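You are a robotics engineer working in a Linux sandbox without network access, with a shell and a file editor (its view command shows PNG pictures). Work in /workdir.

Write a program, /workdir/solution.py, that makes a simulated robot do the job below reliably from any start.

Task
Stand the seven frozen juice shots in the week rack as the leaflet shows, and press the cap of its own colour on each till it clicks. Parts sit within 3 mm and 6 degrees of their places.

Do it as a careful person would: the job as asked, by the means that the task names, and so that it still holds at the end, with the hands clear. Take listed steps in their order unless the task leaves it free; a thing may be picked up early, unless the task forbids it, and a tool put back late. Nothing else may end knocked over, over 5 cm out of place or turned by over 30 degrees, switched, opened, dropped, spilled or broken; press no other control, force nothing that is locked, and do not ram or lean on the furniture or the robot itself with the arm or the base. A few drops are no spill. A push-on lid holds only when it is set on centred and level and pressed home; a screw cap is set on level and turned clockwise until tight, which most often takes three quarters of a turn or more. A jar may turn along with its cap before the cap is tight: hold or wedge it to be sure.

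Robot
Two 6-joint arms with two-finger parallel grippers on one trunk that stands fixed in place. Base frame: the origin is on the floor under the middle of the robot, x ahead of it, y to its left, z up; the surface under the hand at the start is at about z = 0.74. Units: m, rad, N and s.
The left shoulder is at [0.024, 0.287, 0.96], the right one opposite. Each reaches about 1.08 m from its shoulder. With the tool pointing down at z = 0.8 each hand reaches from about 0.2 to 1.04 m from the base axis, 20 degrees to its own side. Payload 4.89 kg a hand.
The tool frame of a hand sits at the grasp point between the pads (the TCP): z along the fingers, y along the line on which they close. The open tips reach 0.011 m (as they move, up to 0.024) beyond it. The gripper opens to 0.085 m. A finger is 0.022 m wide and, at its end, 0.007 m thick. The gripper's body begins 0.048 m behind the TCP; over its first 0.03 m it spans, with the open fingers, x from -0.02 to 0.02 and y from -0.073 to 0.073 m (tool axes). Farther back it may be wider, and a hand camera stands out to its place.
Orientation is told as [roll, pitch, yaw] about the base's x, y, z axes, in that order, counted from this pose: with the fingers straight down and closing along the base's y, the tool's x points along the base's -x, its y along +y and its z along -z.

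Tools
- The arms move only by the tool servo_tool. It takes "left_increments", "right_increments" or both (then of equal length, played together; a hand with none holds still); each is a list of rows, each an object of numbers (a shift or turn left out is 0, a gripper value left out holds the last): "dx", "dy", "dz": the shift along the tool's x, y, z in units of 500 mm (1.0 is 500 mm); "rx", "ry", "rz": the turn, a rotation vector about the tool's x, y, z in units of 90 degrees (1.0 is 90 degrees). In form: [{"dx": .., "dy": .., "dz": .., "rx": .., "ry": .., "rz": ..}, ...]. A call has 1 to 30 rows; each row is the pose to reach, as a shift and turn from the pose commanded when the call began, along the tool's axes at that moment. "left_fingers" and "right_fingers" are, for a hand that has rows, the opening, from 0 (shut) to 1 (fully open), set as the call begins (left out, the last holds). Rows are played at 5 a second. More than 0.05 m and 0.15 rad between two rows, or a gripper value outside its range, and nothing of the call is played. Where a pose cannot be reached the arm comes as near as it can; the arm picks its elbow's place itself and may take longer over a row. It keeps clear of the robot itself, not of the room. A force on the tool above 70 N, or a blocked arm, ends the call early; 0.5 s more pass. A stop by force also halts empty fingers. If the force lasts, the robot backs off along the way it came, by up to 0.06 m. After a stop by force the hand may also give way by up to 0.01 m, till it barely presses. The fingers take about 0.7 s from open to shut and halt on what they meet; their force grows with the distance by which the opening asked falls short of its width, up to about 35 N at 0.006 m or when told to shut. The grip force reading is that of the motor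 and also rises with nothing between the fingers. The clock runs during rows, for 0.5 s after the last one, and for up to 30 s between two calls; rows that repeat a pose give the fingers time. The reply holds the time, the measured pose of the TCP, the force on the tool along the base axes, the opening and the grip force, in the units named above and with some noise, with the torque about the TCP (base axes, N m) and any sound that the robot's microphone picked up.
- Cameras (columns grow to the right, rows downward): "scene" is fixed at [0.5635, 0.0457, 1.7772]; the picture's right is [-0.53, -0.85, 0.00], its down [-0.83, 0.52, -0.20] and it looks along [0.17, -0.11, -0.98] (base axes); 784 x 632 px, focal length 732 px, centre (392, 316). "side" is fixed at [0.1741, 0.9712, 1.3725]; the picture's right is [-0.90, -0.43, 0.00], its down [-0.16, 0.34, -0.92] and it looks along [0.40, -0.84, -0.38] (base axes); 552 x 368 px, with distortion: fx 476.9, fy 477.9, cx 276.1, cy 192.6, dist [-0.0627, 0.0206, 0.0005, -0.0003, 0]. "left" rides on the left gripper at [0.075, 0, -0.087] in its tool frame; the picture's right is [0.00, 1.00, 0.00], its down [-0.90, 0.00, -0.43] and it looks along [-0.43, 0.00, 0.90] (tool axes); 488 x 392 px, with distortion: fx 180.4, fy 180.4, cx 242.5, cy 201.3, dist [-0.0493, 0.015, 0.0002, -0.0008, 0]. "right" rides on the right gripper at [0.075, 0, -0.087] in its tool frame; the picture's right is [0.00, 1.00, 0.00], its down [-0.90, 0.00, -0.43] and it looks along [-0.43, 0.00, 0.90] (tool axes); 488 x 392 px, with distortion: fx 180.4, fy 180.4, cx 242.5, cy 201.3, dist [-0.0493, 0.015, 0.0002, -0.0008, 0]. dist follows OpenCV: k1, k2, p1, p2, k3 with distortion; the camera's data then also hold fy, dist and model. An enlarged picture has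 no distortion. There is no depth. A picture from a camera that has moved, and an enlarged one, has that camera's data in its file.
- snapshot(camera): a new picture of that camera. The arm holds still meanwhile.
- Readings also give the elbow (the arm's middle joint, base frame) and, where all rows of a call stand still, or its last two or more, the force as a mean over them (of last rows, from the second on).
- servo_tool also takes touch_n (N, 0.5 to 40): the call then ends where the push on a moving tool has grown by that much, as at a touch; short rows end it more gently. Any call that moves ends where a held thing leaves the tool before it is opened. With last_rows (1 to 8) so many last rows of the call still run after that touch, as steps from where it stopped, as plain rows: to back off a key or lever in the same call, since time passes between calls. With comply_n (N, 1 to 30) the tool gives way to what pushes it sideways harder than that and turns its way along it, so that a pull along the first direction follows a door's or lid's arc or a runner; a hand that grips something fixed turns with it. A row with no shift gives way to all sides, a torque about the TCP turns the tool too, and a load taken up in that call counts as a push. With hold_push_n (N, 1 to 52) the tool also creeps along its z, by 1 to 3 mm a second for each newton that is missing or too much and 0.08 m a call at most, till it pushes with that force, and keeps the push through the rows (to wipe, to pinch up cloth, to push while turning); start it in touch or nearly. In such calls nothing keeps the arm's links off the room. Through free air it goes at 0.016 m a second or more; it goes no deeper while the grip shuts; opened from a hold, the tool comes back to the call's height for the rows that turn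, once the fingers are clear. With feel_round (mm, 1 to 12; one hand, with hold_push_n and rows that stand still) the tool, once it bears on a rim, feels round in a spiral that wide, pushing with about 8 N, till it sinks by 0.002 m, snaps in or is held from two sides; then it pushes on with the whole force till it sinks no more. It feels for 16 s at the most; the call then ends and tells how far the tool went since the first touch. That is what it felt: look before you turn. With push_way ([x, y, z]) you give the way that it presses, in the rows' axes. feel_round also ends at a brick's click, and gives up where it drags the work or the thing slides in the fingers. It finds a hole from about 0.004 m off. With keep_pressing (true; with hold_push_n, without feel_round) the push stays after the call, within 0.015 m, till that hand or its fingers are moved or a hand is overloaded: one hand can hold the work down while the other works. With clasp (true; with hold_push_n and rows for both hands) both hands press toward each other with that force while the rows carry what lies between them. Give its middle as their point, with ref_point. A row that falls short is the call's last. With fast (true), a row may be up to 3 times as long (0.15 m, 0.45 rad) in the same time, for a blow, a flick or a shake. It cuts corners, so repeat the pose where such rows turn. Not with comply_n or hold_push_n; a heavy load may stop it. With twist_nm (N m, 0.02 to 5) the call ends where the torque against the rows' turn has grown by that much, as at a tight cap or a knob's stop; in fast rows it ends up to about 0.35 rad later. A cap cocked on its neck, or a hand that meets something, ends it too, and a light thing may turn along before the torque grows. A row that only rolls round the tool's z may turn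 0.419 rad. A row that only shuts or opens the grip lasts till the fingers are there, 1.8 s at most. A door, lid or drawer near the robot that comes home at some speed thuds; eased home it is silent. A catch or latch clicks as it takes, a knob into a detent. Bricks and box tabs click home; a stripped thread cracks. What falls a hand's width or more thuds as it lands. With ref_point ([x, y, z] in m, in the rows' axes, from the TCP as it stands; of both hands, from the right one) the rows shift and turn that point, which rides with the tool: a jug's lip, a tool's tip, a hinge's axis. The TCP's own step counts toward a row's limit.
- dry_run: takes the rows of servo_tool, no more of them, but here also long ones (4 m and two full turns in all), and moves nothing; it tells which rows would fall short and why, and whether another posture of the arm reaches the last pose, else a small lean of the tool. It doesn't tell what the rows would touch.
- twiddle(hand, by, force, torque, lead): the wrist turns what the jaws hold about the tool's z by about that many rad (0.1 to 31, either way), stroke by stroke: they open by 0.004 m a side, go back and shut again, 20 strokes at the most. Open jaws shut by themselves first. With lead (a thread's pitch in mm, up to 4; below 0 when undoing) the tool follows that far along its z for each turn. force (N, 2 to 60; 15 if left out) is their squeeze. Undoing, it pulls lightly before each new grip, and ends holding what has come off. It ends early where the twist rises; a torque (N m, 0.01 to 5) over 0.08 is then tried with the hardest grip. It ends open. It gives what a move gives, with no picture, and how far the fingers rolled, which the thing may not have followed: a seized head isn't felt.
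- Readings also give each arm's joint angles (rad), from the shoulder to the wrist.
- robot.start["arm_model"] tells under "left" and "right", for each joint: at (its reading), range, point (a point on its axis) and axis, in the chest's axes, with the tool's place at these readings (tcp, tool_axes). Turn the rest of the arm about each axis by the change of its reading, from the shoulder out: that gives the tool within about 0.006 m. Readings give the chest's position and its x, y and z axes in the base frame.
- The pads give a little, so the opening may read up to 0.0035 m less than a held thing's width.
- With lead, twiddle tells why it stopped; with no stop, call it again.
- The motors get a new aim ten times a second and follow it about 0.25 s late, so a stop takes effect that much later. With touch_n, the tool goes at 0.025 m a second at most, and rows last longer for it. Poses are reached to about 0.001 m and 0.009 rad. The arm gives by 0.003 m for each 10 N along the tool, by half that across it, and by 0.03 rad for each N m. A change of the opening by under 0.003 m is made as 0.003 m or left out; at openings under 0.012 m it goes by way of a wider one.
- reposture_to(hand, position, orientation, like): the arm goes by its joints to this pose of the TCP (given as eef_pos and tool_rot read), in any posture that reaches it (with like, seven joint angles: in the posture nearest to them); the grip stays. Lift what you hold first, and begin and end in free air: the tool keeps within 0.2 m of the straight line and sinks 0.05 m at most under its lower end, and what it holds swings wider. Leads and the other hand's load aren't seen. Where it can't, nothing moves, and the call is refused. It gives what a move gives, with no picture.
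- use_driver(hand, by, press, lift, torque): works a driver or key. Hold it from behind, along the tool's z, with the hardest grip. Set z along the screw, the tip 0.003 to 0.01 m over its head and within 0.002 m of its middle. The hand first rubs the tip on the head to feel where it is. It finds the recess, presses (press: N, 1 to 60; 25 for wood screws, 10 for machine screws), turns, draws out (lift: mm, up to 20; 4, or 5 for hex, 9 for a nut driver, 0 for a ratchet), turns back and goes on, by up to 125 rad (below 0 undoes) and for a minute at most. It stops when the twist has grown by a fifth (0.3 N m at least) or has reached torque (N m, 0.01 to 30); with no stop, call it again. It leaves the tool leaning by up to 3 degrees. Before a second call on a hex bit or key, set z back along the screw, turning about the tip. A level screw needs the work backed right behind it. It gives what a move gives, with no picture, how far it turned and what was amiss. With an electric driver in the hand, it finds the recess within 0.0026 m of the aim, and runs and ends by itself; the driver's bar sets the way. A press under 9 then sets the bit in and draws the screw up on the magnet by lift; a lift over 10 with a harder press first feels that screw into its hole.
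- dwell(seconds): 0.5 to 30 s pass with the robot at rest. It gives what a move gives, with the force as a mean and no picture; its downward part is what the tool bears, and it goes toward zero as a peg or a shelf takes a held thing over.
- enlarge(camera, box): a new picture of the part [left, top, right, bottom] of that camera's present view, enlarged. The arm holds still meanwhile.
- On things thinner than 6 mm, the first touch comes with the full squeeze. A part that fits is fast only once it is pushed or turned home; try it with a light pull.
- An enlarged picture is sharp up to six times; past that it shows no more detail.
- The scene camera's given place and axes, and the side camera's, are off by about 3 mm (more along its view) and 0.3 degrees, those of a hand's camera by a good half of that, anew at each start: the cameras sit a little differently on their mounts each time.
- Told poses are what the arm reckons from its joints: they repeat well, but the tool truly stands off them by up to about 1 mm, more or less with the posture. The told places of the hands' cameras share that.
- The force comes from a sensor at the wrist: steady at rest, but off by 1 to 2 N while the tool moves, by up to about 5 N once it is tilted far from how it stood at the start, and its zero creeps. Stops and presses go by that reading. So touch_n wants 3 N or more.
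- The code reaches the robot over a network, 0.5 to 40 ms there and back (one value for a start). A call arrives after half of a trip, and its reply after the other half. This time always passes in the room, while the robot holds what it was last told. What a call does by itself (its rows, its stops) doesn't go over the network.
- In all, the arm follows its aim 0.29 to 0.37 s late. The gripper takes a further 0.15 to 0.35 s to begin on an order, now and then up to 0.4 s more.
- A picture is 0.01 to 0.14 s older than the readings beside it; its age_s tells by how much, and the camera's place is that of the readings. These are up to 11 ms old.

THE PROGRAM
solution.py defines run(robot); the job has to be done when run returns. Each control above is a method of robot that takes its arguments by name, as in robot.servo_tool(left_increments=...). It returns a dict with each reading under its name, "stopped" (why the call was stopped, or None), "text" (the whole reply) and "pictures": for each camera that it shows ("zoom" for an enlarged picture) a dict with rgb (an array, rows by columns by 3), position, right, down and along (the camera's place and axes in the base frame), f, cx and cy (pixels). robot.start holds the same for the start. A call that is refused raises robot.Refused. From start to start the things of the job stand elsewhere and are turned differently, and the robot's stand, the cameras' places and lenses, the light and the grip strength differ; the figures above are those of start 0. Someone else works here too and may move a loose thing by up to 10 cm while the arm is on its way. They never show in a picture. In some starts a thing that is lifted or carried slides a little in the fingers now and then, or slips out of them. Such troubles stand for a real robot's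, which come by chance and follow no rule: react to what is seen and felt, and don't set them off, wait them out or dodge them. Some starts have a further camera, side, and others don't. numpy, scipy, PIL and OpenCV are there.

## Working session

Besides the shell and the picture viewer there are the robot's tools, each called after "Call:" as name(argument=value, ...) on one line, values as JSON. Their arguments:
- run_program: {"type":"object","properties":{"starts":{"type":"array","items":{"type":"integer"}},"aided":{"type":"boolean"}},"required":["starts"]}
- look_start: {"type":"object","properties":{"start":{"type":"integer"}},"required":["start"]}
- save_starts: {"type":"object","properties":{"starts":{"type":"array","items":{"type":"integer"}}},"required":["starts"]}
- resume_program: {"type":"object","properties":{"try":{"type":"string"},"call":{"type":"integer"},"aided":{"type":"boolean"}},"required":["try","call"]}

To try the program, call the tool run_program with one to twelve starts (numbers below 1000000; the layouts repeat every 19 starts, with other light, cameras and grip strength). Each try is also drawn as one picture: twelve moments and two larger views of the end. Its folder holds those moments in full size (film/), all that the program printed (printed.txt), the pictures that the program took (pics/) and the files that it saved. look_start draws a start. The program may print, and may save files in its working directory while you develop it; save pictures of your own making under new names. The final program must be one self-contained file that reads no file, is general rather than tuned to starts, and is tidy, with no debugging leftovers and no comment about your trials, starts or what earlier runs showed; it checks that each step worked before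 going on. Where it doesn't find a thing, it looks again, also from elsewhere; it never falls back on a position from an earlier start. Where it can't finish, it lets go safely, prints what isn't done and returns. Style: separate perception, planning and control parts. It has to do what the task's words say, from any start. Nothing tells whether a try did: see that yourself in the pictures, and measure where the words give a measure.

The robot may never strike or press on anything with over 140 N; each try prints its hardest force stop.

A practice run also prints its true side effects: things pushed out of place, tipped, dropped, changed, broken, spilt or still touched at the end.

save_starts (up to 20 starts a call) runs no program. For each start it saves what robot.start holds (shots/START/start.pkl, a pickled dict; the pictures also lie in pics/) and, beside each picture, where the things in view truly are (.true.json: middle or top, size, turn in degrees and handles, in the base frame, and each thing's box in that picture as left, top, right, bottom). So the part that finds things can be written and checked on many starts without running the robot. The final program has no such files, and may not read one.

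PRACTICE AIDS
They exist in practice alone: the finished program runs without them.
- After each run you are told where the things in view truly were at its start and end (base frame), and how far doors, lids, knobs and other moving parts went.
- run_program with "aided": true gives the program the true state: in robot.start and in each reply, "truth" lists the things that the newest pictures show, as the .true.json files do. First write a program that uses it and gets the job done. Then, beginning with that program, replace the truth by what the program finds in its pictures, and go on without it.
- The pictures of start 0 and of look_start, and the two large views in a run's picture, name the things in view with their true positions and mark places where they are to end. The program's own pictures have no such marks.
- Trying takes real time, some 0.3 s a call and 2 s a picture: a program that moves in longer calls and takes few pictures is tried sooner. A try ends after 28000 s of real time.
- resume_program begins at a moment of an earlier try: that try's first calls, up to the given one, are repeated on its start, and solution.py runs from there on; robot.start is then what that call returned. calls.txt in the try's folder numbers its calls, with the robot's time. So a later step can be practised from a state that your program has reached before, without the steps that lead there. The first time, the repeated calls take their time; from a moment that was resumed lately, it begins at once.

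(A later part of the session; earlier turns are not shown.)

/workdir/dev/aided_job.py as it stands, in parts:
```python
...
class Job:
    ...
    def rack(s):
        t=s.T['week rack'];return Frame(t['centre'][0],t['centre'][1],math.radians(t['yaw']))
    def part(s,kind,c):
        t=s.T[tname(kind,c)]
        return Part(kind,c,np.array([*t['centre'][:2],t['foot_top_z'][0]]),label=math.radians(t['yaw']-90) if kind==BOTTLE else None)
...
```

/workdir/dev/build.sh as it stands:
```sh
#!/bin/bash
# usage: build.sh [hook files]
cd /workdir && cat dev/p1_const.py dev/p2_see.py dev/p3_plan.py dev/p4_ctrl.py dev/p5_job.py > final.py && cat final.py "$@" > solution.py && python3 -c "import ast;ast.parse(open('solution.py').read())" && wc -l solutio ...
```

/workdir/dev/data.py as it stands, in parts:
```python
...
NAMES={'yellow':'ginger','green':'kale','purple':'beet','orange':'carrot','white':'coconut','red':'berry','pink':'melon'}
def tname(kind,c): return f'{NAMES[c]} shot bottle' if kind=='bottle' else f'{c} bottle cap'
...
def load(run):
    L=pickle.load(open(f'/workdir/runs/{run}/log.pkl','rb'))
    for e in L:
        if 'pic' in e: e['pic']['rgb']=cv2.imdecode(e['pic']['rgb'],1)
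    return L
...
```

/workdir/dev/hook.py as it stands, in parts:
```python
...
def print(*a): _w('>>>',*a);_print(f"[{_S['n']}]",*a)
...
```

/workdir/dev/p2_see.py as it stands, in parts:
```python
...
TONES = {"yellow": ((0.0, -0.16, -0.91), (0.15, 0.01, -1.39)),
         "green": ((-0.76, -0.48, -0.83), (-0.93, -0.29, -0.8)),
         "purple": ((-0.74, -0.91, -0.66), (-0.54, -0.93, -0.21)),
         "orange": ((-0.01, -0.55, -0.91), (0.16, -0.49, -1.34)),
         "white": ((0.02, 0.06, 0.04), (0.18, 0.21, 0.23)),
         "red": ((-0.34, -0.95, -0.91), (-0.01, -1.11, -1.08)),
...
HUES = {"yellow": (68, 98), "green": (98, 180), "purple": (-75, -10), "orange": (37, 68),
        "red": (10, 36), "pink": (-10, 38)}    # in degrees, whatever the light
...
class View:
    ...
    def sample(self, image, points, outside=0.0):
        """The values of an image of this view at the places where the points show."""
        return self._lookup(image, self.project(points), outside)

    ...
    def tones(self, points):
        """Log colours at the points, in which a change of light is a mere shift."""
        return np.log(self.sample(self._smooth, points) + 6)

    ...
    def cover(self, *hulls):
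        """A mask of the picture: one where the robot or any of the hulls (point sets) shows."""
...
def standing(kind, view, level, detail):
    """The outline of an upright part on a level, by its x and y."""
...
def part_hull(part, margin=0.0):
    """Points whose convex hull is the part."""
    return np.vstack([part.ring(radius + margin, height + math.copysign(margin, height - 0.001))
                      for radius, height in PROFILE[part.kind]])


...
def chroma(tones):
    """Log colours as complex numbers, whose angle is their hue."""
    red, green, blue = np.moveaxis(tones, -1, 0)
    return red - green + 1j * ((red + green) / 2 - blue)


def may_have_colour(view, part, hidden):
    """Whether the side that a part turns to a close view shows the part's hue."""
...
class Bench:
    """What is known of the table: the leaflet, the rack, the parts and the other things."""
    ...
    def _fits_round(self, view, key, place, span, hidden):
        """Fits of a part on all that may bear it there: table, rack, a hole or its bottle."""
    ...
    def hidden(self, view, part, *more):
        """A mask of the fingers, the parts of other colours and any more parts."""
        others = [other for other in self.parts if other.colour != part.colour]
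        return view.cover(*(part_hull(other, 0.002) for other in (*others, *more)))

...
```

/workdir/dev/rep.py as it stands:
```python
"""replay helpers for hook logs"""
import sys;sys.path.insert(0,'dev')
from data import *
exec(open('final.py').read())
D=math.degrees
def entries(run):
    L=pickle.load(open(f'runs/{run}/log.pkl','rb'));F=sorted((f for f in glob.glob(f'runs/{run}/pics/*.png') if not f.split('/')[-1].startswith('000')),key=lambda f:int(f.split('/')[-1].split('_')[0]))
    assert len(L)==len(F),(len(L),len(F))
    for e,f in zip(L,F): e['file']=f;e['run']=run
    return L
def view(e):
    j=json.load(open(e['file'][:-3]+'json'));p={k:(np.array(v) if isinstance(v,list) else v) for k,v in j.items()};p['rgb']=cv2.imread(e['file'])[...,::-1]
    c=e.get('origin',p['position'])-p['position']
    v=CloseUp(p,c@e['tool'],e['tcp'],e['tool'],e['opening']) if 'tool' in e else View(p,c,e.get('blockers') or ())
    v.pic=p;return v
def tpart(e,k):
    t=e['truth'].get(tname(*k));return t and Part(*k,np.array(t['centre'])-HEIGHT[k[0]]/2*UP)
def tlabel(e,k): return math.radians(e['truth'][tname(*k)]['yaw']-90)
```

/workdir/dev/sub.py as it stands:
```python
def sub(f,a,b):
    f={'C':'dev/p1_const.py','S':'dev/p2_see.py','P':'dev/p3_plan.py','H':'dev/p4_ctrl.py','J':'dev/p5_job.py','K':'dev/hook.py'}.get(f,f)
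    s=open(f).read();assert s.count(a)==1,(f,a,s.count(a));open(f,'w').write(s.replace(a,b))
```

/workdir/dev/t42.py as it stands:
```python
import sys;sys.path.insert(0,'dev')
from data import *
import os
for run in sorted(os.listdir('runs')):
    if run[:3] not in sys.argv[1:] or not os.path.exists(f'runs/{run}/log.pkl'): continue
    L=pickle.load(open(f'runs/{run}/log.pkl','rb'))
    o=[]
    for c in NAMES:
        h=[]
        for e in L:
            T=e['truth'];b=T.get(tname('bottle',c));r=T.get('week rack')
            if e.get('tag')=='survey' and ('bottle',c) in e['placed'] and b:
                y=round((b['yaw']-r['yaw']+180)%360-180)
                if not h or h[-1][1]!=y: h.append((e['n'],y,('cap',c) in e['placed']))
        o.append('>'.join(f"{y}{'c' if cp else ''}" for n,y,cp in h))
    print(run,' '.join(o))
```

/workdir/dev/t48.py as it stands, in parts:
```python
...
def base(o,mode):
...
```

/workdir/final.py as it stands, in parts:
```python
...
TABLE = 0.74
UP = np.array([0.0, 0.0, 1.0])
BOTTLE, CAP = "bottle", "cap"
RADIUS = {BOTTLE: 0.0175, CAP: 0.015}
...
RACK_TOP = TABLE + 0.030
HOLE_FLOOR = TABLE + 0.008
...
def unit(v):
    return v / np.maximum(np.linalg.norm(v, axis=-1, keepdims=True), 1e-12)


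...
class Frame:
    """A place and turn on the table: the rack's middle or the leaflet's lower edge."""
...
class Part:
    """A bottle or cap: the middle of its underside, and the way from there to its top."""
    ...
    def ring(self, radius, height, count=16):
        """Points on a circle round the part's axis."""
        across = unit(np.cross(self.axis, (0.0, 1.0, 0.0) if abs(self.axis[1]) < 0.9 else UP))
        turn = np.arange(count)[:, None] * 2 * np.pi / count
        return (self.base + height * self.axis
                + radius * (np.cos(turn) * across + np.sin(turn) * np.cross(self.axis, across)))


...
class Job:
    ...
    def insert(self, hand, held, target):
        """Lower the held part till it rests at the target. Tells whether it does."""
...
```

View /workdir/v/m205.png

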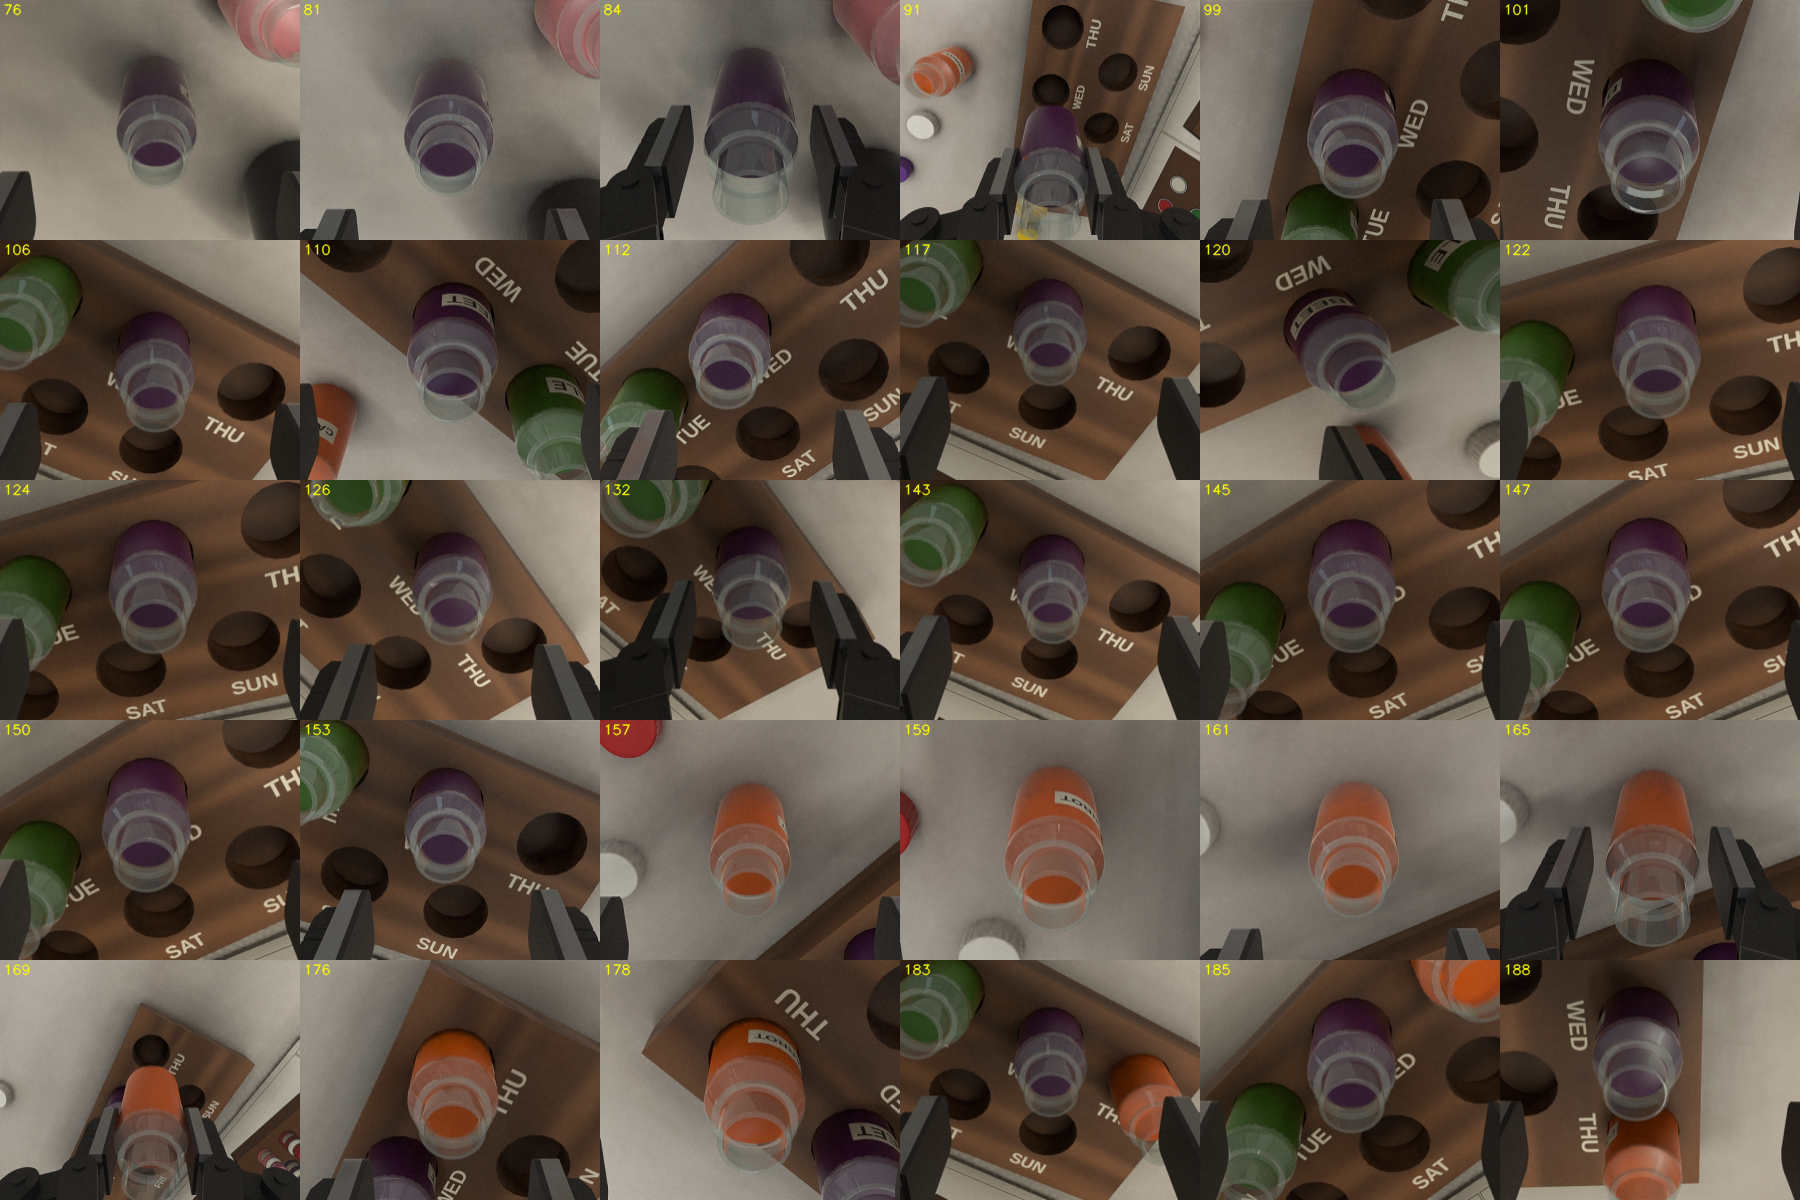

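```bash
cd /workdir && cp final.py dev/final_v017.py && dev/build.sh dev/hook.py
```

```text
2106 solution.py
```

Call:
run_program(starts=[205,201,211], aided=true)

```text
start 205: the program ran to its end; ended at 958 s after 449 calls; force stops 0; side effects: none; picture: runs/018_start205/film.png
truly, at the start (base frame, m): week rack middle [0.716, -0.106, 0.755], turned 92.0 degrees; ginger shot bottle middle [0.688, 0.128, 0.781], turned 86.0 degrees; kale shot bottle middle [0.575, 0.012, 0.781], turned -124.0 degrees; beet shot bottle middle [0.704, 0.215, 0.781], turned -133.0 degrees; carrot shot bottle middle [0.58, -0.076, 0.781], turned 130.0 degrees; coconut shot bottle middle [0.515, 0.141, 0.781], turned -2.0 degrees; berry shot bottle middle [0.884, 0.226, 0.781], turned -135.0 degrees; melon shot bottle middle [0.635, 0.213, 0.781], turned -55.0 degrees; yellow bottle cap middle [0.692, -0.296, 0.748], turned -139.0 degrees; green bottle cap middle [0.445, -0.272, 0.748], turned 146.0 degrees; purple bottle cap middle [0.516, -0.222, 0.748], turned 113.0 degrees; orange bottle cap middle [0.636, -0.436, 0.748], turned -4.0 degrees; white bottle cap middle [0.548, -0.152, 0.748], turned 63.0 degrees; red bottle cap middle [0.504, -0.082, 0.748], turned -171.0 degrees; pink bottle cap middle [0.603, -0.313, 0.748], turned 25.0 degrees; pulp cup middle [0.69, 0.318, 0.793], turned -90.0 degrees
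truly, at the end (base frame, m): week rack middle [0.716, -0.106, 0.755], turned 92.0 degrees; ginger shot bottle middle [0.684, -0.197, 0.789], turned 93.0 degrees; kale shot bottle middle [0.682, -0.137, 0.789], turned 96.0 degrees; beet shot bottle middle [0.68, -0.077, 0.789], turned 91.0 degrees; carrot shot bottle middle [0.678, -0.017, 0.789], turned 93.0 degrees; coconut shot bottle middle [0.742, -0.164, 0.789], turned 91.0 degrees; berry shot bottle middle [0.739, -0.106, 0.789], turned 93.0 degrees; melon shot bottle middle [0.738, -0.044, 0.789], turned 91.0 degrees; yellow bottle cap middle [0.684, -0.197, 0.825], turned -139.0 degrees; green bottle cap middle [0.682, -0.137, 0.825], turned 146.0 degrees; purple bottle cap middle [0.68, -0.077, 0.825], turned 113.0 degrees; orange bottle cap middle [0.678, -0.017, 0.825], turned 81.0 degrees; white bottle cap middle [0.742, -0.164, 0.825], turned 63.0 degrees; red bottle cap middle [0.739, -0.106, 0.825], turned -171.0 degrees; pink bottle cap middle [0.738, -0.044, 0.825], turned 25.0 degrees; hopper middle [0.565, 0.39, 0.766], turned -90.0 degrees
[85] purple bottle: its label does not face the front
[98] purple bottle: it was moved
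[130] purple bottle: it was not found
[449] All seven shots stand in the rack with their caps on.
[449] final 0.2/1/36 0.2/4/36 0.2/-1/36 0.3/1/36 1.1/-1/36 1.3/1/36 1.2/-1/36

start 201: the program ran to its end; ended at 718 s after 349 calls; force stops 0; side effects: none; picture: runs/018_start201/film.png
truly, at the start (base frame, m): week rack middle [0.853, -0.021, 0.755], turned -96.0 degrees; ginger shot bottle middle [0.619, -0.047, 0.781], turned 57.0 degrees; kale shot bottle middle [0.974, 0.342, 0.781], turned 18.0 degrees; beet shot bottle middle [1.03, 0.24, 0.781], turned -20.0 degrees; carrot shot bottle middle [0.717, 0.039, 0.781], turned 124.0 degrees; coconut shot bottle middle [0.928, 0.249, 0.781], turned -152.0 degrees; berry shot bottle middle [0.653, 0.192, 0.781], turned 20.0 degrees; melon shot bottle middle [0.71, 0.18, 0.781], turned -91.0 degrees; yellow bottle cap middle [0.722, -0.223, 0.748], turned -159.0 degrees; green bottle cap middle [0.722, -0.096, 0.748], turned -79.0 degrees; purple bottle cap middle [0.697, -0.158, 0.748], turned -10.0 degrees; orange bottle cap middle [0.873, -0.206, 0.748], turned -80.0 degrees; white bottle cap middle [0.667, -0.233, 0.748], turned -50.0 degrees; red bottle cap middle [0.746, -0.282, 0.748], turned 157.0 degrees; pink bottle cap middle [0.955, -0.31, 0.748], turned -103.0 degrees; hopper middle [0.715, 0.44, 0.766], turned -90.0 degrees
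truly, at the end (base frame, m): week rack middle [0.854, -0.02, 0.755], turned -98.0 degrees; ginger shot bottle middle [0.902, 0.064, 0.789], turned -97.0 degrees; kale shot bottle middle [0.893, 0.004, 0.789], turned -97.0 degrees; beet shot bottle middle [0.885, -0.056, 0.789], turned -98.0 degrees; carrot shot bottle middle [0.877, -0.114, 0.789], turned -98.0 degrees; coconut shot bottle middle [0.839, 0.042, 0.789], turned -98.0 degrees; berry shot bottle middle [0.831, -0.017, 0.789], turned -99.0 degrees; melon shot bottle middle [0.823, -0.076, 0.789], turned -97.0 degrees; yellow bottle cap middle [0.902, 0.064, 0.825], turned -159.0 degrees; green bottle cap middle [0.893, 0.004, 0.825], turned -79.0 degrees; purple bottle cap middle [0.885, -0.056, 0.825], turned -9.0 degrees; orange bottle cap middle [0.877, -0.114, 0.825], turned -80.0 degrees; white bottle cap middle [0.839, 0.042, 0.825], turned -50.0 degrees; red bottle cap middle [0.831, -0.017, 0.825], turned 156.0 degrees; pink bottle cap middle [0.823, -0.076, 0.825], turned -103.0 degrees; hopper middle [0.715, 0.44, 0.766], turned -90.0 degrees
[349] All seven shots stand in the rack with their caps on.
[349] final 0.9/1/36 0.9/1/36 1.5/0/36 0.9/0/36 0.9/0/36 0.8/-1/36 1.1/1/36

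start 211: the program ran to its end; ended at 670 s after 342 calls; force stops 0; side effects: none; picture: runs/018_start211/film.png
truly, at the start (base frame, m): week rack middle [0.825, -0.004, 0.755], turned -84.0 degrees; ginger shot bottle middle [0.931, 0.293, 0.781], turned 133.0 degrees; kale shot bottle middle [0.692, 0.219, 0.781], turned 170.0 degrees; beet shot bottle middle [0.843, 0.243, 0.781], turned -175.0 degrees; carrot shot bottle middle [0.53, 0.094, 0.781], turned 146.0 degrees; coconut shot bottle middle [0.606, 0.114, 0.781], turned -146.0 degrees; berry shot bottle middle [0.592, 0.183, 0.781], turned -63.0 degrees; melon shot bottle middle [0.696, -0.043, 0.781], turned -82.0 degrees; yellow bottle cap middle [0.824, -0.332, 0.748], turned 168.0 degrees; green bottle cap middle [0.57, -0.081, 0.748], turned -166.0 degrees; purple bottle cap middle [0.701, 0.083, 0.748], turned 159.0 degrees; orange bottle cap middle [0.852, -0.19, 0.748], turned -137.0 degrees; white bottle cap middle [0.567, -0.242, 0.748], turned 34.0 degrees; red bottle cap middle [0.713, -0.258, 0.748], turned 156.0 degrees; pink bottle cap middle [0.772, -0.19, 0.748], turned 32.0 degrees; pulp cup middle [0.79, 0.368, 0.793], turned -90.0 degrees
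truly, at the end (base frame, m): week rack middle [0.825, -0.004, 0.755], turned -84.0 degrees; ginger shot bottle middle [0.851, 0.09, 0.789], turned -84.0 degrees; kale shot bottle middle [0.856, 0.029, 0.789], turned -83.0 degrees; beet shot bottle middle [0.863, -0.029, 0.789], turned -83.0 degrees; carrot shot bottle middle [0.868, -0.09, 0.789], turned -82.0 degrees; coconut shot bottle middle [0.795, 0.054, 0.789], turned -84.0 degrees; berry shot bottle middle [0.801, -0.005, 0.789], turned -85.0 degrees; melon shot bottle middle [0.806, -0.066, 0.789], turned -83.0 degrees; yellow bottle cap middle [0.851, 0.09, 0.825], turned 168.0 degrees; green bottle cap middle [0.856, 0.029, 0.825], turned -166.0 degrees; purple bottle cap middle [0.863, -0.029, 0.825], turned 159.0 degrees; orange bottle cap middle [0.868, -0.09, 0.825], turned -136.0 degrees; white bottle cap middle [0.795, 0.054, 0.825], turned 34.0 degrees; red bottle cap middle [0.801, -0.005, 0.825], turned 156.0 degrees; pink bottle cap middle [0.806, -0.066, 0.825], turned 32.0 degrees; hopper middle [0.665, 0.44, 0.766], turned -90.0 degrees
[342] All seven shots stand in the rack with their caps on.
[342] final 1.0/0/36 0.8/1/36 1.2/1/36 1.2/2/36 0.8/0/36 1.5/-1/36 1.4/1/36
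```

```bash
cd /workdir && sed -n 1,110p runs/018_start205/trace.txt | cut -c1-190
```

```text
[2] calib True (0.6 -0.4 1.4)
[4] calib True (1.4 -1.1 -2.6)
[8] scene (-2.1 -0.4 0.0) ['yellow', 'green', 'purple', 'orange', 'white', 'red', 'pink']
[9] yellow bottle t=33
[11]   recognise yellow bottle 0.02 standing 0.64 lying 0.33 err(-0.8 0.5 0.0) lab 51 doubt 84
[13]   confirm 0.006 standing 0.62 d(0.7 -0.4 0.0) err(-0.1 0.1 0.0) lab -2 doubt 2
[13]  hop left tilt 0>0 yaw -40>-33 cost 0.0 seat True
[16]   confirm 0.012 standing 0.69 d(-0.4 -0.6 0.0) err(-0.4 -0.4 0.0) lab -2 doubt 2
[18]   confirm 0.005 standing 0.65 d(0.0 0.0 0.0) err(-0.4 -0.4 0.0) lab -2 doubt 2
[22]   held held 0.69 rack 0.82 hole 0.89 err(-0.2 0.6 0.0) lab -2 seat err(0.3 -0.4) REL(0.5 -0.9)
[24]   insert True miss (-0.3 0.5 -0.7)
[28]   confirm 0.005 standing 0.69 d(-0.2 -0.6 0.0) err(-0.7 -0.1 0.0) lab -2 doubt 6
[30]   confirm 0.006 standing 0.68 d(-0.6 1.3 0.0) err(-1.3 1.2 0.0) lab 0 doubt 2
[32] green bottle t=74
[34]   recognise green bottle 0.02 standing 0.73 lying 0.35 err(-0.7 0.6 0.0) lab -0 doubt 2
[34]  hop right tilt 0>0 yaw 90>-54 cost 0.3 seat True
[36]   confirm 0.012 standing 0.71 d(-0.4 -0.2 0.0) err(-1.1 0.4 0.0) lab -0 doubt 2
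[39]   confirm 0.005 standing 0.68 d(0.2 0.2 0.0) err(-0.9 0.6 0.0) lab -0 doubt 2
[44]   held held 0.67 rack 0.81 hole 0.88 err(0.2 0.1 0.0) lab -2 seat err(0.7 0.3) REL(0.5 0.2)
[49]   insert True miss (-0.3 0.1 -0.2)
[53]   confirm 0.005 standing 0.69 d(0.4 -0.9 0.0) err(0.2 0.2 0.0) lab -2 doubt 6
[56]   confirm 0.006 standing 0.63 d(-1.3 -0.2 0.0) err(-1.1 -0.0 0.0) lab -0 doubt 2
[58] purple bottle t=117
[60]   recognise purple bottle 0.02 standing 0.72 lying 0.37 err(-0.7 1.1 0.0) lab -2 doubt 2
[60]  hop left tilt 0>0 yaw 55>-79 cost 0.4 seat True
[63]   confirm 0.012 standing 0.74 d(1.9 -0.8 0.0) err(1.2 0.3 0.0) lab -2 doubt 2
[67]   confirm 0.005 standing 0.69 d(0.2 0.0 0.0) err(1.4 0.3 0.0) lab -2 doubt 2
[73]   held held 0.72 rack 0.86 hole 0.90 err(-1.4 0.9 0.8) lab -77 seat err(-0.3 -0.2) REL(1.1 -1.1)
[79]   insert True miss (-0.6 0.2 -0.4)
[83]   confirm 0.005 standing 0.77 d(-0.2 0.0 0.0) err(-0.6 0.6 0.0) lab -77 doubt 79
[85]   confirm 0.006 standing 0.77 d(1.1 0.6 0.0) err(0.6 1.1 0.0) lab -1 doubt 2
[85] >>> purple bottle: its label does not face the front
[87] purple bottle t=162
[89]   recognise purple bottle 0.02 standing 0.41 lying 0.40 standing 0.70 err(0.2 2.1 22.0) lab 21 doubt 84
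[92]   confirm 0.006 standing 0.35 NONE
[94]   recognise purple bottle 0.055 standing 0.56 lying 0.63 standing 0.80 standing 0.45 AXIS [-0.03  1.   -0.  ] err(5.2 1.2 -1.5)
[96]   confirm 0.005 lying 0.38 d(6.3 0.4 0.0) err(8.5 1.4 -1.5)
[96]  hop left tilt 48>-42 yaw -84>-55 cost 3.0 seat False
[98]   confirm 0.012 lying 0.50 d(-19.0 -15.2 0.0) err(-2.3 -13.8 -1.5)
[98] >>> purple bottle: it was moved
[100]   survey OFF purple bottleerr(8.5 1.4 -1.5)
[100] purple bottle t=192
[103]   recognise purple bottle 0.02 standing 0.42 lying 0.42 standing 0.71 err(-1.2 0.7 22.0) lab -98 doubt 9
[105]   confirm 0.006 standing 0.35 NONE
[107]   recognise purple bottle 0.055 lying 0.52 standing 0.75 standing 0.46 standing 0.46 NONE
[109]   recognise purple bottle 0.055 standing 0.42 lying 0.39 standing 0.43 lying 0.45 NONE
[111]   recognise purple bottle 0.055 lying 0.56 standing 0.52 lying 0.59 standing 0.43 NONE
[113]   recognise purple bottle 0.055 lying 0.52 standing 0.48 lying 0.56 standing 0.38 NONE
[115]   recognise purple bottle 0.055 standing 0.47 lying 0.50 standing 0.43 standing 0.37 NONE
[117]   recognise purple bottle 0.055 standing 0.36 lying 0.48 standing 0.40 lying 0.55 NONE
[119]   recognise purple bottle 0.055 standing 0.38 lying 0.48 standing 0.39 lying 0.43 NONE
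[121]   recognise purple bottle 0.055 lying 0.53 standing 0.46 lying 0.48 standing 0.42 NONE
[123]   recognise purple bottle 0.055 standing 0.47 lying 0.45 standing 0.45 lying 0.53 NONE
[125]   recognise purple bottle 0.055 standing 0.30 lying 0.31 NONE
[127]   recognise purple bottle 0.055 standing 0.39 lying 0.49 standing 0.38 lying 0.47 NONE
[129]   recognise purple bottle 0.055 standing 0.27 lying 0.27 NONE
[130] >>> purple bottle: it was not found
[132]   survey MISSING purple bottle
[132] orange bottle t=271
[134]   recognise orange bottle 0.02 standing 0.72 lying 0.35 err(-0.9 0.3 0.0) lab -2 doubt 4
[136]   confirm 0.006 standing 0.72 d(-0.6 0.6 0.0) err(-1.4 0.9 0.0) lab -1 doubt 1
[136]  hop right tilt 0>0 yaw 50>13 cost 0.0 seat True
[139]   confirm 0.012 standing 0.68 d(0.4 0.4 0.0) err(-1.1 1.3 0.0) lab -1 doubt 1
[142]   confirm 0.005 standing 0.66 d(0.2 0.0 0.0) err(-0.9 1.3 0.0) lab -1 doubt 1
[146]   held held 0.70 rack 0.76 hole 0.86 err(-0.6 0.6 -0.1) lab -2 seat err(0.6 0.8) REL(1.2 0.2)
[148]   insert True miss (0.0 -0.4 -0.6)
[152]   confirm 0.005 standing 0.64 d(0.6 0.6 0.0) err(0.0 1.1 0.0) lab -2 doubt 6
[154]   confirm 0.006 standing 0.62 d(-0.9 -0.8 0.0) err(-0.9 0.4 0.0) lab -1 doubt 2
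[157]   survey MISSING purple bottle
[157] purple bottle t=309
[159]   recognise purple bottle 0.055 lying 0.54 standing 0.76 standing 0.47 standing 0.44 AXIS [-0.05 -1.   -0.  ] err(5.6 4.3 -1.5)
[161]   confirm 0.005 lying 0.36 d(2.6 -4.3 0.0) err(7.1 0.1 -1.5)
[161]  hop left tilt -32>58 yaw -95>-40 cost 3.6 seat False
[164]   confirm 0.012 lying 0.39 d(-5.7 -0.1 0.0) err(4.9 -0.1 -1.5)
[169]   confirm 0.005 lying 0.45 d(-14.9 -2.8 0.0) err(-2.1 -2.1 -1.5)
[179]   survey OFF purple bottleerr(-6.5 4.5 24.0) TILT90
[179] purple bottle t=353
[181]   recognise purple bottle 0.02 standing 0.31 lying 0.70 AXIS [-0.77  0.64  0.  ] err(-1.7 1.1 0.5) TILT90
[183]   confirm 0.005 lying 0.70 d(0.4 -0.2 0.0) err(-1.3 0.9 0.5) TILT90
[183]  hop left tilt 32>-58 yaw -40>-70 cost 2.6 seat False
[186]   confirm 0.012 lying 0.71 d(0.4 -0.6 0.0) err(-0.9 0.3 0.5) TILT90
[191]   confirm 0.005 lying 0.76 d(0.4 -0.3 0.0) err(-0.5 0.0 0.5) TILT90
[195]    lower 0.1146 4.0 touch [0.5638 0.0087 0.7969]
[199] purple bottle t=393
[201]   recognise purple bottle 0.02 standing 0.75 lying 0.37 err(-1.1 1.1 0.0) lab -29 doubt 83
[204]   confirm 0.006 standing 0.75 d(-0.4 -0.2 0.0) err(-1.5 0.9 0.0) lab 1 doubt 2
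[204]  hop left tilt 0>0 yaw 15>-60 cost 0.1 seat True
[206]   confirm 0.012 standing 0.76 d(1.5 -0.9 0.0) err(0.0 -0.0 0.0) lab 1 doubt 2
[211]   confirm 0.005 standing 0.70 d(0.0 0.4 0.0) err(0.0 0.4 0.0) lab 1 doubt 2
[215]   held held 0.74 rack 0.83 hole 0.89 err(-1.1 -0.1 0.2) lab 0 seat err(-0.6 -0.3) REL(0.5 -0.2)
[217]   insert True miss (-0.7 0.0 -0.0)
[221]   confirm 0.005 standing 0.80 d(-0.4 0.0 0.0) err(-1.0 0.5 0.0) lab 0 doubt 7
[223]   confirm 0.006 standing 0.76 d(0.2 0.8 0.0) err(-0.9 1.2 0.0) lab 0 doubt 2
[225] yellow cap t=434
[227]   recognise yellow cap 0.02 standing 0.71 lying 0.43 bore 0.12 err(0.4 0.9 0.0)
[227]  hop right tilt 0>0 yaw 15>15 cost 0.7 seat True
[229]   confirm 0.012 standing 0.72 d(0.0 -0.2 0.0) err(0.4 0.7 0.0)
[234]   confirm 0.005 standing 0.71 d(-0.0 0.0 0.0) err(0.4 0.7 0.0)
[238]   held held 0.72 standing 0.73 err(0.4 0.8 -0.1) seat err(0.8 1.0) REL(0.4 0.2)
[240]   insert True miss (0.3 -0.0 -1.4)
[241]    !  ['heard: snap'] F [-3.7, -0.4, 22.4] [0.6845, -0.1972, 0.8436]
[245]   confirm 0.005 standing 0.72 d(-0.7 0.4 0.0) err(0.0 1.4 0.0)
[247] green cap t=466
[249]   recognise green cap 0.02 standing 0.74 lying 0.46 bore 0.18 err(-0.2 0.6 0.0)
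[249]  hop right tilt 0>0 yaw 25>25 cost 0.7 seat True
[251]   confirm 0.012 standing 0.72 d(0.0 0.0 0.0) err(-0.2 0.6 0.0)
[253]   confirm 0.005 standing 0.72 d(0.2 0.0 0.0) err(0.0 0.6 0.0)
[257]   held held 0.70 standing 0.78 err(-0.1 0.6 0.3) seat err(0.1 1.6) REL(0.3 0.9)
[259]   insert True miss (-0.5 0.1 -1.5)
[260]    !  ['heard: snap'] F [-1.6, -1.1, 20.9] [0.6825, -0.1363, 0.8432]
```

```bash
cd /workdir && python3 dev/t42.py 018 015; cat > dev/t52.py <<'EOF'
"""colour check on bottles standing in holes"""
import sys;sys.path.insert(0,'dev')
from rep import *
import os
out=[]
for run in sorted(os.listdir('runs')):
    if run[:3] not in ('011','015','016','018') or not os.path.exists(f'runs/{run}/log.pkl'): continue
    for e in entries(run):
        if e.get('tag')!='confirm' or not e.get('res') or 'opening' not in e: continue
        b=Part(*e['res'])
        if b.kind!=BOTTLE or not b.upright or abs(b.base[2]-HOLE_FLOOR)>0.002: continue
        v=view(e)
        others=[q for k in itertools.product((BOTTLE,CAP),NAMES) if k[1]!=b.colour and (q:=tpart(e,k))]
        hid=v.cover(*(part_hull(q,0.002) for q in others))
        T={}
        for h in(0.012,0.024,0.027,0.029,0.032,0.046,0.049,0.052):
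            P=b.ring(0.0175,h,24);o,t=(unit(np.cross(w-b.base,b.axis)) for w in(P,v.origin));P=P[o@t>0.5];P=P[v.sample(hid,P,outside=1.0)<0.5] if len(P) else P
            T[h]=v.tones(P)-v.table if len(P) else np.zeros((0,3))
        out.append((run,e['n'],b.colour,may_have_colour(v,b,hid),T,v.table))
pickle.dump(out,open('dev/sunk.pkl','wb'))
for c in NAMES: print(c,sum(o[3] for o in out if o[2]==c),sum(o[2]==c for o in out))
EOF
python3 dev/t52.py
```

```text
015_start100 -1 0 0 0 0 3 -1
015_start101 0 -1 -2 -1 0>2c -2 1
015_start102 2>1>2c>1c -1>0>-1c -1>0>-1c 1>2>1c 1 2 1>2c
015_start103 -2 1 0 0 0 0 0
015_start104 -1 0 0 1 1 -1 0
015_start105 1 -1 0 1 1 -1 0
015_start106 0 0 -2 -1 0 -3 1>2c
015_start107 -1>0c 0 1 -1 2 -1 2>1c
015_start108 0>1c 0 -2 0 1 -1 1
015_start109 1 1 2 1 1 1 0
015_start110 -1 1 0 0 -3 0 -3
015_start111 0 -1 1 0 1 0 0
018_start201 2>1 1 0 0 0 -1 1
018_start205 1 1>4 -1 1 -1 1 -1
018_start211 0 0>1c 1 2 0 -1 1
yellow 51 52
green 17 38
purple 6 39
orange 36 38
white 34 37
red 21 34
pink 34 36
```

```bash
cd /workdir && cat > dev/t53.py <<'EOF'
import sys;sys.path.insert(0,'dev')
from rep import *
O=pickle.load(open('dev/sunk.pkl','rb'))
def ok(tone,c,dark=0.85):
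    usual=np.array(TONES[c][0])
    if tone.max()<usual.max()-dark: return 'dark'
    if c not in HUES: return 'ok' if abs(chroma(tone))<0.17 else 'hue'
    lo,hi=HUES[c]
    if not lo<np.angle(chroma(tone),deg=True)<hi: return 'hue'
    return 'ok' if abs(chroma(tone))>0.3*abs(chroma(usual)) else 'pale'
for H in((0.012,0.024,0.029,0.049),(0.029,0.032,0.046,0.049),(0.032,0.046,0.049),(0.046,0.049),(0.032,0.046,0.049,0.052),(0.046,0.049,0.052)):
    print(H)
    for c in NAMES:
        t=[np.median(np.vstack([o[4][h] for h in H]),0) for o in O if o[2]==c and sum(len(o[4][h]) for h in H)>=6]
        r=Counter(ok(x,c) for x in t);t=np.array(t)
        print('   ',c,dict(r),'dark',np.round(np.percentile(t.max(1)-max(TONES[c][0]),(0,10,50)),2),'hue',np.round(np.percentile(np.angle(chroma(t),deg=True),(0,10,90,100))), 'cross',{k:n for k in NAMES if k!=c and (n:=sum(ok(x,k)=='ok' for x in t))})
EOF
python3 dev/t53.py
```

```text
(0.012, 0.024, 0.029, 0.049)
    yellow {'ok': 51, 'dark': 1} dark [-0.88 -0.58 -0.43] hue [74. 77. 81. 82.] cross {}
    green {'hue': 16, 'ok': 17, 'dark': 5} dark [-1.04 -0.88 -0.51] hue [ 78.  89. 102. 108.] cross {'yellow': 8}
    purple {'hue': 32, 'ok': 6, 'dark': 1} dark [-1.01 -0.75 -0.44] hue [-22. -13.  14.  21.] cross {'red': 7, 'pink': 4}
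    orange {'ok': 36, 'hue': 1, 'dark': 1} dark [-0.99 -0.57 -0.42] hue [50. 53. 65. 71.] cross {'yellow': 1}
    white {'ok': 34, 'dark': 3} dark [-0.94 -0.55 -0.34] hue [15. 29. 57. 79.] cross {'pink': 1}
    red {'dark': 1, 'ok': 21, 'hue': 12} dark [-0.86 -0.52 -0.37] hue [28. 33. 39. 41.] cross {'orange': 5, 'pink': 25}
    pink {'ok': 34, 'dark': 2} dark [-1.02 -0.77 -0.4 ] hue [12. 16. 31. 37.] cross {'red': 34}
(0.029, 0.032, 0.046, 0.049)
    yellow {'ok': 52} dark [-0.69 -0.36 -0.17] hue [80. 82. 84. 85.] cross {}
    green {'ok': 35, 'hue': 1, 'dark': 2} dark [-0.89 -0.74 -0.43] hue [ 98. 102. 112. 114.] cross {'yellow': 1}
    purple {'ok': 38, 'dark': 1} dark [-0.94 -0.8  -0.47] hue [-30. -24. -12. -10.] cross {}
    orange {'ok': 38} dark [-0.83 -0.33 -0.21] hue [59. 60. 64. 65.] cross {}
    white {'ok': 36, 'hue': 1} dark [-0.65 -0.3  -0.14] hue [-16.  15.  66.  99.] cross {}
    red {'hue': 3, 'ok': 31} dark [-0.7  -0.34 -0.13] hue [28. 29. 35. 42.] cross {'orange': 1, 'pink': 32}
    pink {'ok': 36} dark [-0.79 -0.54 -0.2 ] hue [ 8. 11. 25. 30.] cross {'white': 1, 'red': 33}
(0.032, 0.046, 0.049)
    yellow {'ok': 52} dark [-0.66 -0.32 -0.12] hue [80. 81. 84. 84.] cross {}
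    green {'ok': 38} dark [-0.83 -0.72 -0.36] hue [ 99. 104. 113. 114.] cross {}
    purple {'ok': 38, 'dark': 1} dark [-0.88 -0.77 -0.44] hue [-30. -27. -14. -11.] cross {}
    orange {'ok': 38} dark [-0.79 -0.28 -0.16] hue [58. 59. 63. 66.] cross {}
    white {'ok': 37} dark [-0.64 -0.28 -0.1 ] hue [-82.   4.  62.  90.] cross {}
    red {'hue': 1, 'ok': 33} dark [-0.62 -0.28 -0.1 ] hue [27. 28. 35. 38.] cross {'pink': 33}
    pink {'ok': 36} dark [-0.78 -0.5  -0.18] hue [ 4. 10. 23. 28.] cross {'white': 1, 'red': 33}
(0.046, 0.049)
    yellow {'ok': 52} dark [-0.63 -0.31 -0.08] hue [80. 80. 83. 83.] cross {}
    green {'ok': 37, 'dark': 1} dark [-0.86 -0.7  -0.36] hue [104. 106. 114. 117.] cross {}
    purple {'ok': 38, 'dark': 1} dark [-0.9  -0.72 -0.44] hue [-32. -27. -15. -12.] cross {}
    orange {'ok': 38} dark [-0.78 -0.27 -0.14] hue [56. 58. 62. 65.] cross {}
    white {'ok': 37} dark [-0.57 -0.22 -0.05] hue [-76.  25.  72. 141.] cross {}
    red {'ok': 34} dark [-0.57 -0.3  -0.1 ] hue [25. 28. 32. 36.] cross {'pink': 33}
    pink {'ok': 36} dark [-0.72 -0.45 -0.12] hue [11. 12. 22. 30.] cross {'red': 36}
(0.032, 0.046, 0.049, 0.052)
    yellow {'ok': 52} dark [-0.63 -0.31 -0.1 ] hue [80. 81. 84. 84.] cross {}
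    green {'ok': 38} dark [-0.81 -0.7  -0.35] hue [101. 104. 114. 115.] cross {}
    purple {'ok': 38, 'dark': 1} dark [-0.87 -0.74 -0.43] hue [-29. -28. -14. -12.] cross {}
    orange {'ok': 38} dark [-0.77 -0.26 -0.15] hue [56. 58. 63. 65.] cross {}
    white {'ok': 37} dark [-0.59 -0.26 -0.09] hue [-27.  22.  60.  91.] cross {}
    red {'hue': 1, 'ok': 33} dark [-0.58 -0.28 -0.09] hue [26. 27. 33. 37.] cross {'pink': 33}
    pink {'ok': 36} dark [-0.76 -0.46 -0.15] hue [ 7. 10. 23. 27.] cross {'red': 33}
(0.046, 0.049, 0.052)
    yellow {'ok': 52} dark [-0.61 -0.28 -0.06] hue [79. 80. 83. 83.] cross {}
    green {'ok': 38} dark [-0.83 -0.69 -0.34] hue [104. 106. 115. 117.] cross {}
    purple {'ok': 38, 'dark': 1} dark [-0.88 -0.71 -0.41] hue [-30. -28. -16. -12.] cross {}
    orange {'ok': 38} dark [-0.77 -0.26 -0.13] hue [56. 57. 62. 65.] cross {}
    white {'ok': 37} dark [-0.52 -0.22 -0.06] hue [-56.  30.  69. 146.] cross {}
    red {'ok': 34} dark [-0.55 -0.3  -0.09] hue [25. 28. 32. 35.] cross {'pink': 33}
    pink {'ok': 36} dark [-0.72 -0.42 -0.12] hue [10. 12. 22. 26.] cross {'red': 36}
```

```bash
cd /workdir && cat > /tmp/e2.py <<'EOF'
import sys;sys.path.insert(0,'/workdir/dev')
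from sub import sub
sub('S','''    heights = (0.012, 0.024, 0.029, 0.049) if part.kind == BOTTLE else (0.004, 0.012)
    points = np.vstack([part.ring(RADIUS[part.kind], height, 24) for height in heights])
''','''    heights = ((0.004, 0.012) if part.kind == CAP else (0.046, 0.049, 0.052) if part.sunk
               else (0.012, 0.024, 0.029, 0.049))
    points = np.vstack([part.ring(RADIUS[part.kind], height, 24) for height in heights])
''')
sub('C','''    @property
    def foot(self):''','''    @property
    def sunk(self):
        """Whether it is a bottle that stands in a hole of the rack."""
        return self.kind == BOTTLE and self.upright and abs(self.base[2] - HOLE_FLOOR) < 0.002

    @property
    def foot(self):''')
sub('S','''def standing(kind, view, level, detail):
    """The outline of an upright part on a level, by its x and y."""
    sunk = RACK_TOP - level if kind == BOTTLE and abs(level - HOLE_FLOOR) < 0.002 else 0.0
''','''def standing(kind, view, level, detail):
    """The outline of an upright part on a level, by its x and y."""
    sunk = RACK_TOP - level if Part(kind, None, level * UP).sunk else 0.0
''')
EOF
python3 /tmp/e2.py; dev/build.sh
cat > dev/t54.py <<'EOF'
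"""cache all candidate fits of logged recognise calls"""
import sys;sys.path.insert(0,'dev')
from rep import *
import os,multiprocessing as mp
cv2.setNumThreads(1)
def do(run):
    out=[];sv=None
    for e in entries(run):
        if e.get('tag')=='survey': sv=e
        if e.get('tag')!='recognise' or 'opening' not in e or not sv or 'rack' not in sv: continue
        k=e['key'];t=e['truth'].get(tname(*k));r=e['res']
        plain=e['span']<=0.02 and r and r[3][2]>0.7 and abs(r[2][2]-TABLE)<0.002
        if plain and e['n']%5: continue
        b=Bench(None,Frame(*sv['rack']),list(NAMES));b.placed=set(sv['placed']);b.loose={q:Part(*p) for q,p in sv['loose'].items()}
        v=view(e);hid=b.hidden(v,Part(*k,e['place']))
        F=[((p.kind,p.colour,p.base,p.axis),float(s),bool(may_have_colour(v,p,hid))) for p,s in b._fits_round(v,k,e['place'],e['span'],hid) if s>0.3]
        out.append(dict(run=run,n=e['n'],key=k,span=e['span'],place=e['place'],t=t,eye=v.origin,F=F,res=r))
    return out
runs=[r for r in sorted(os.listdir('runs')) if r[:3] in('011','013','014','015','016','018') and os.path.exists(f'runs/{r}/log.pkl')]
with mp.Pool(2) as P: R=sum(P.map(do,runs,1),[])
pickle.dump(R,open('dev/cands.pkl','wb'));print(len(R))
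EOF
time OMP_NUM_THREADS=1 python3 dev/t54.py
```

```text
2022 solution.py
521
real	5m30.126s
user	10m6.669s
sys	0m10.342s
```

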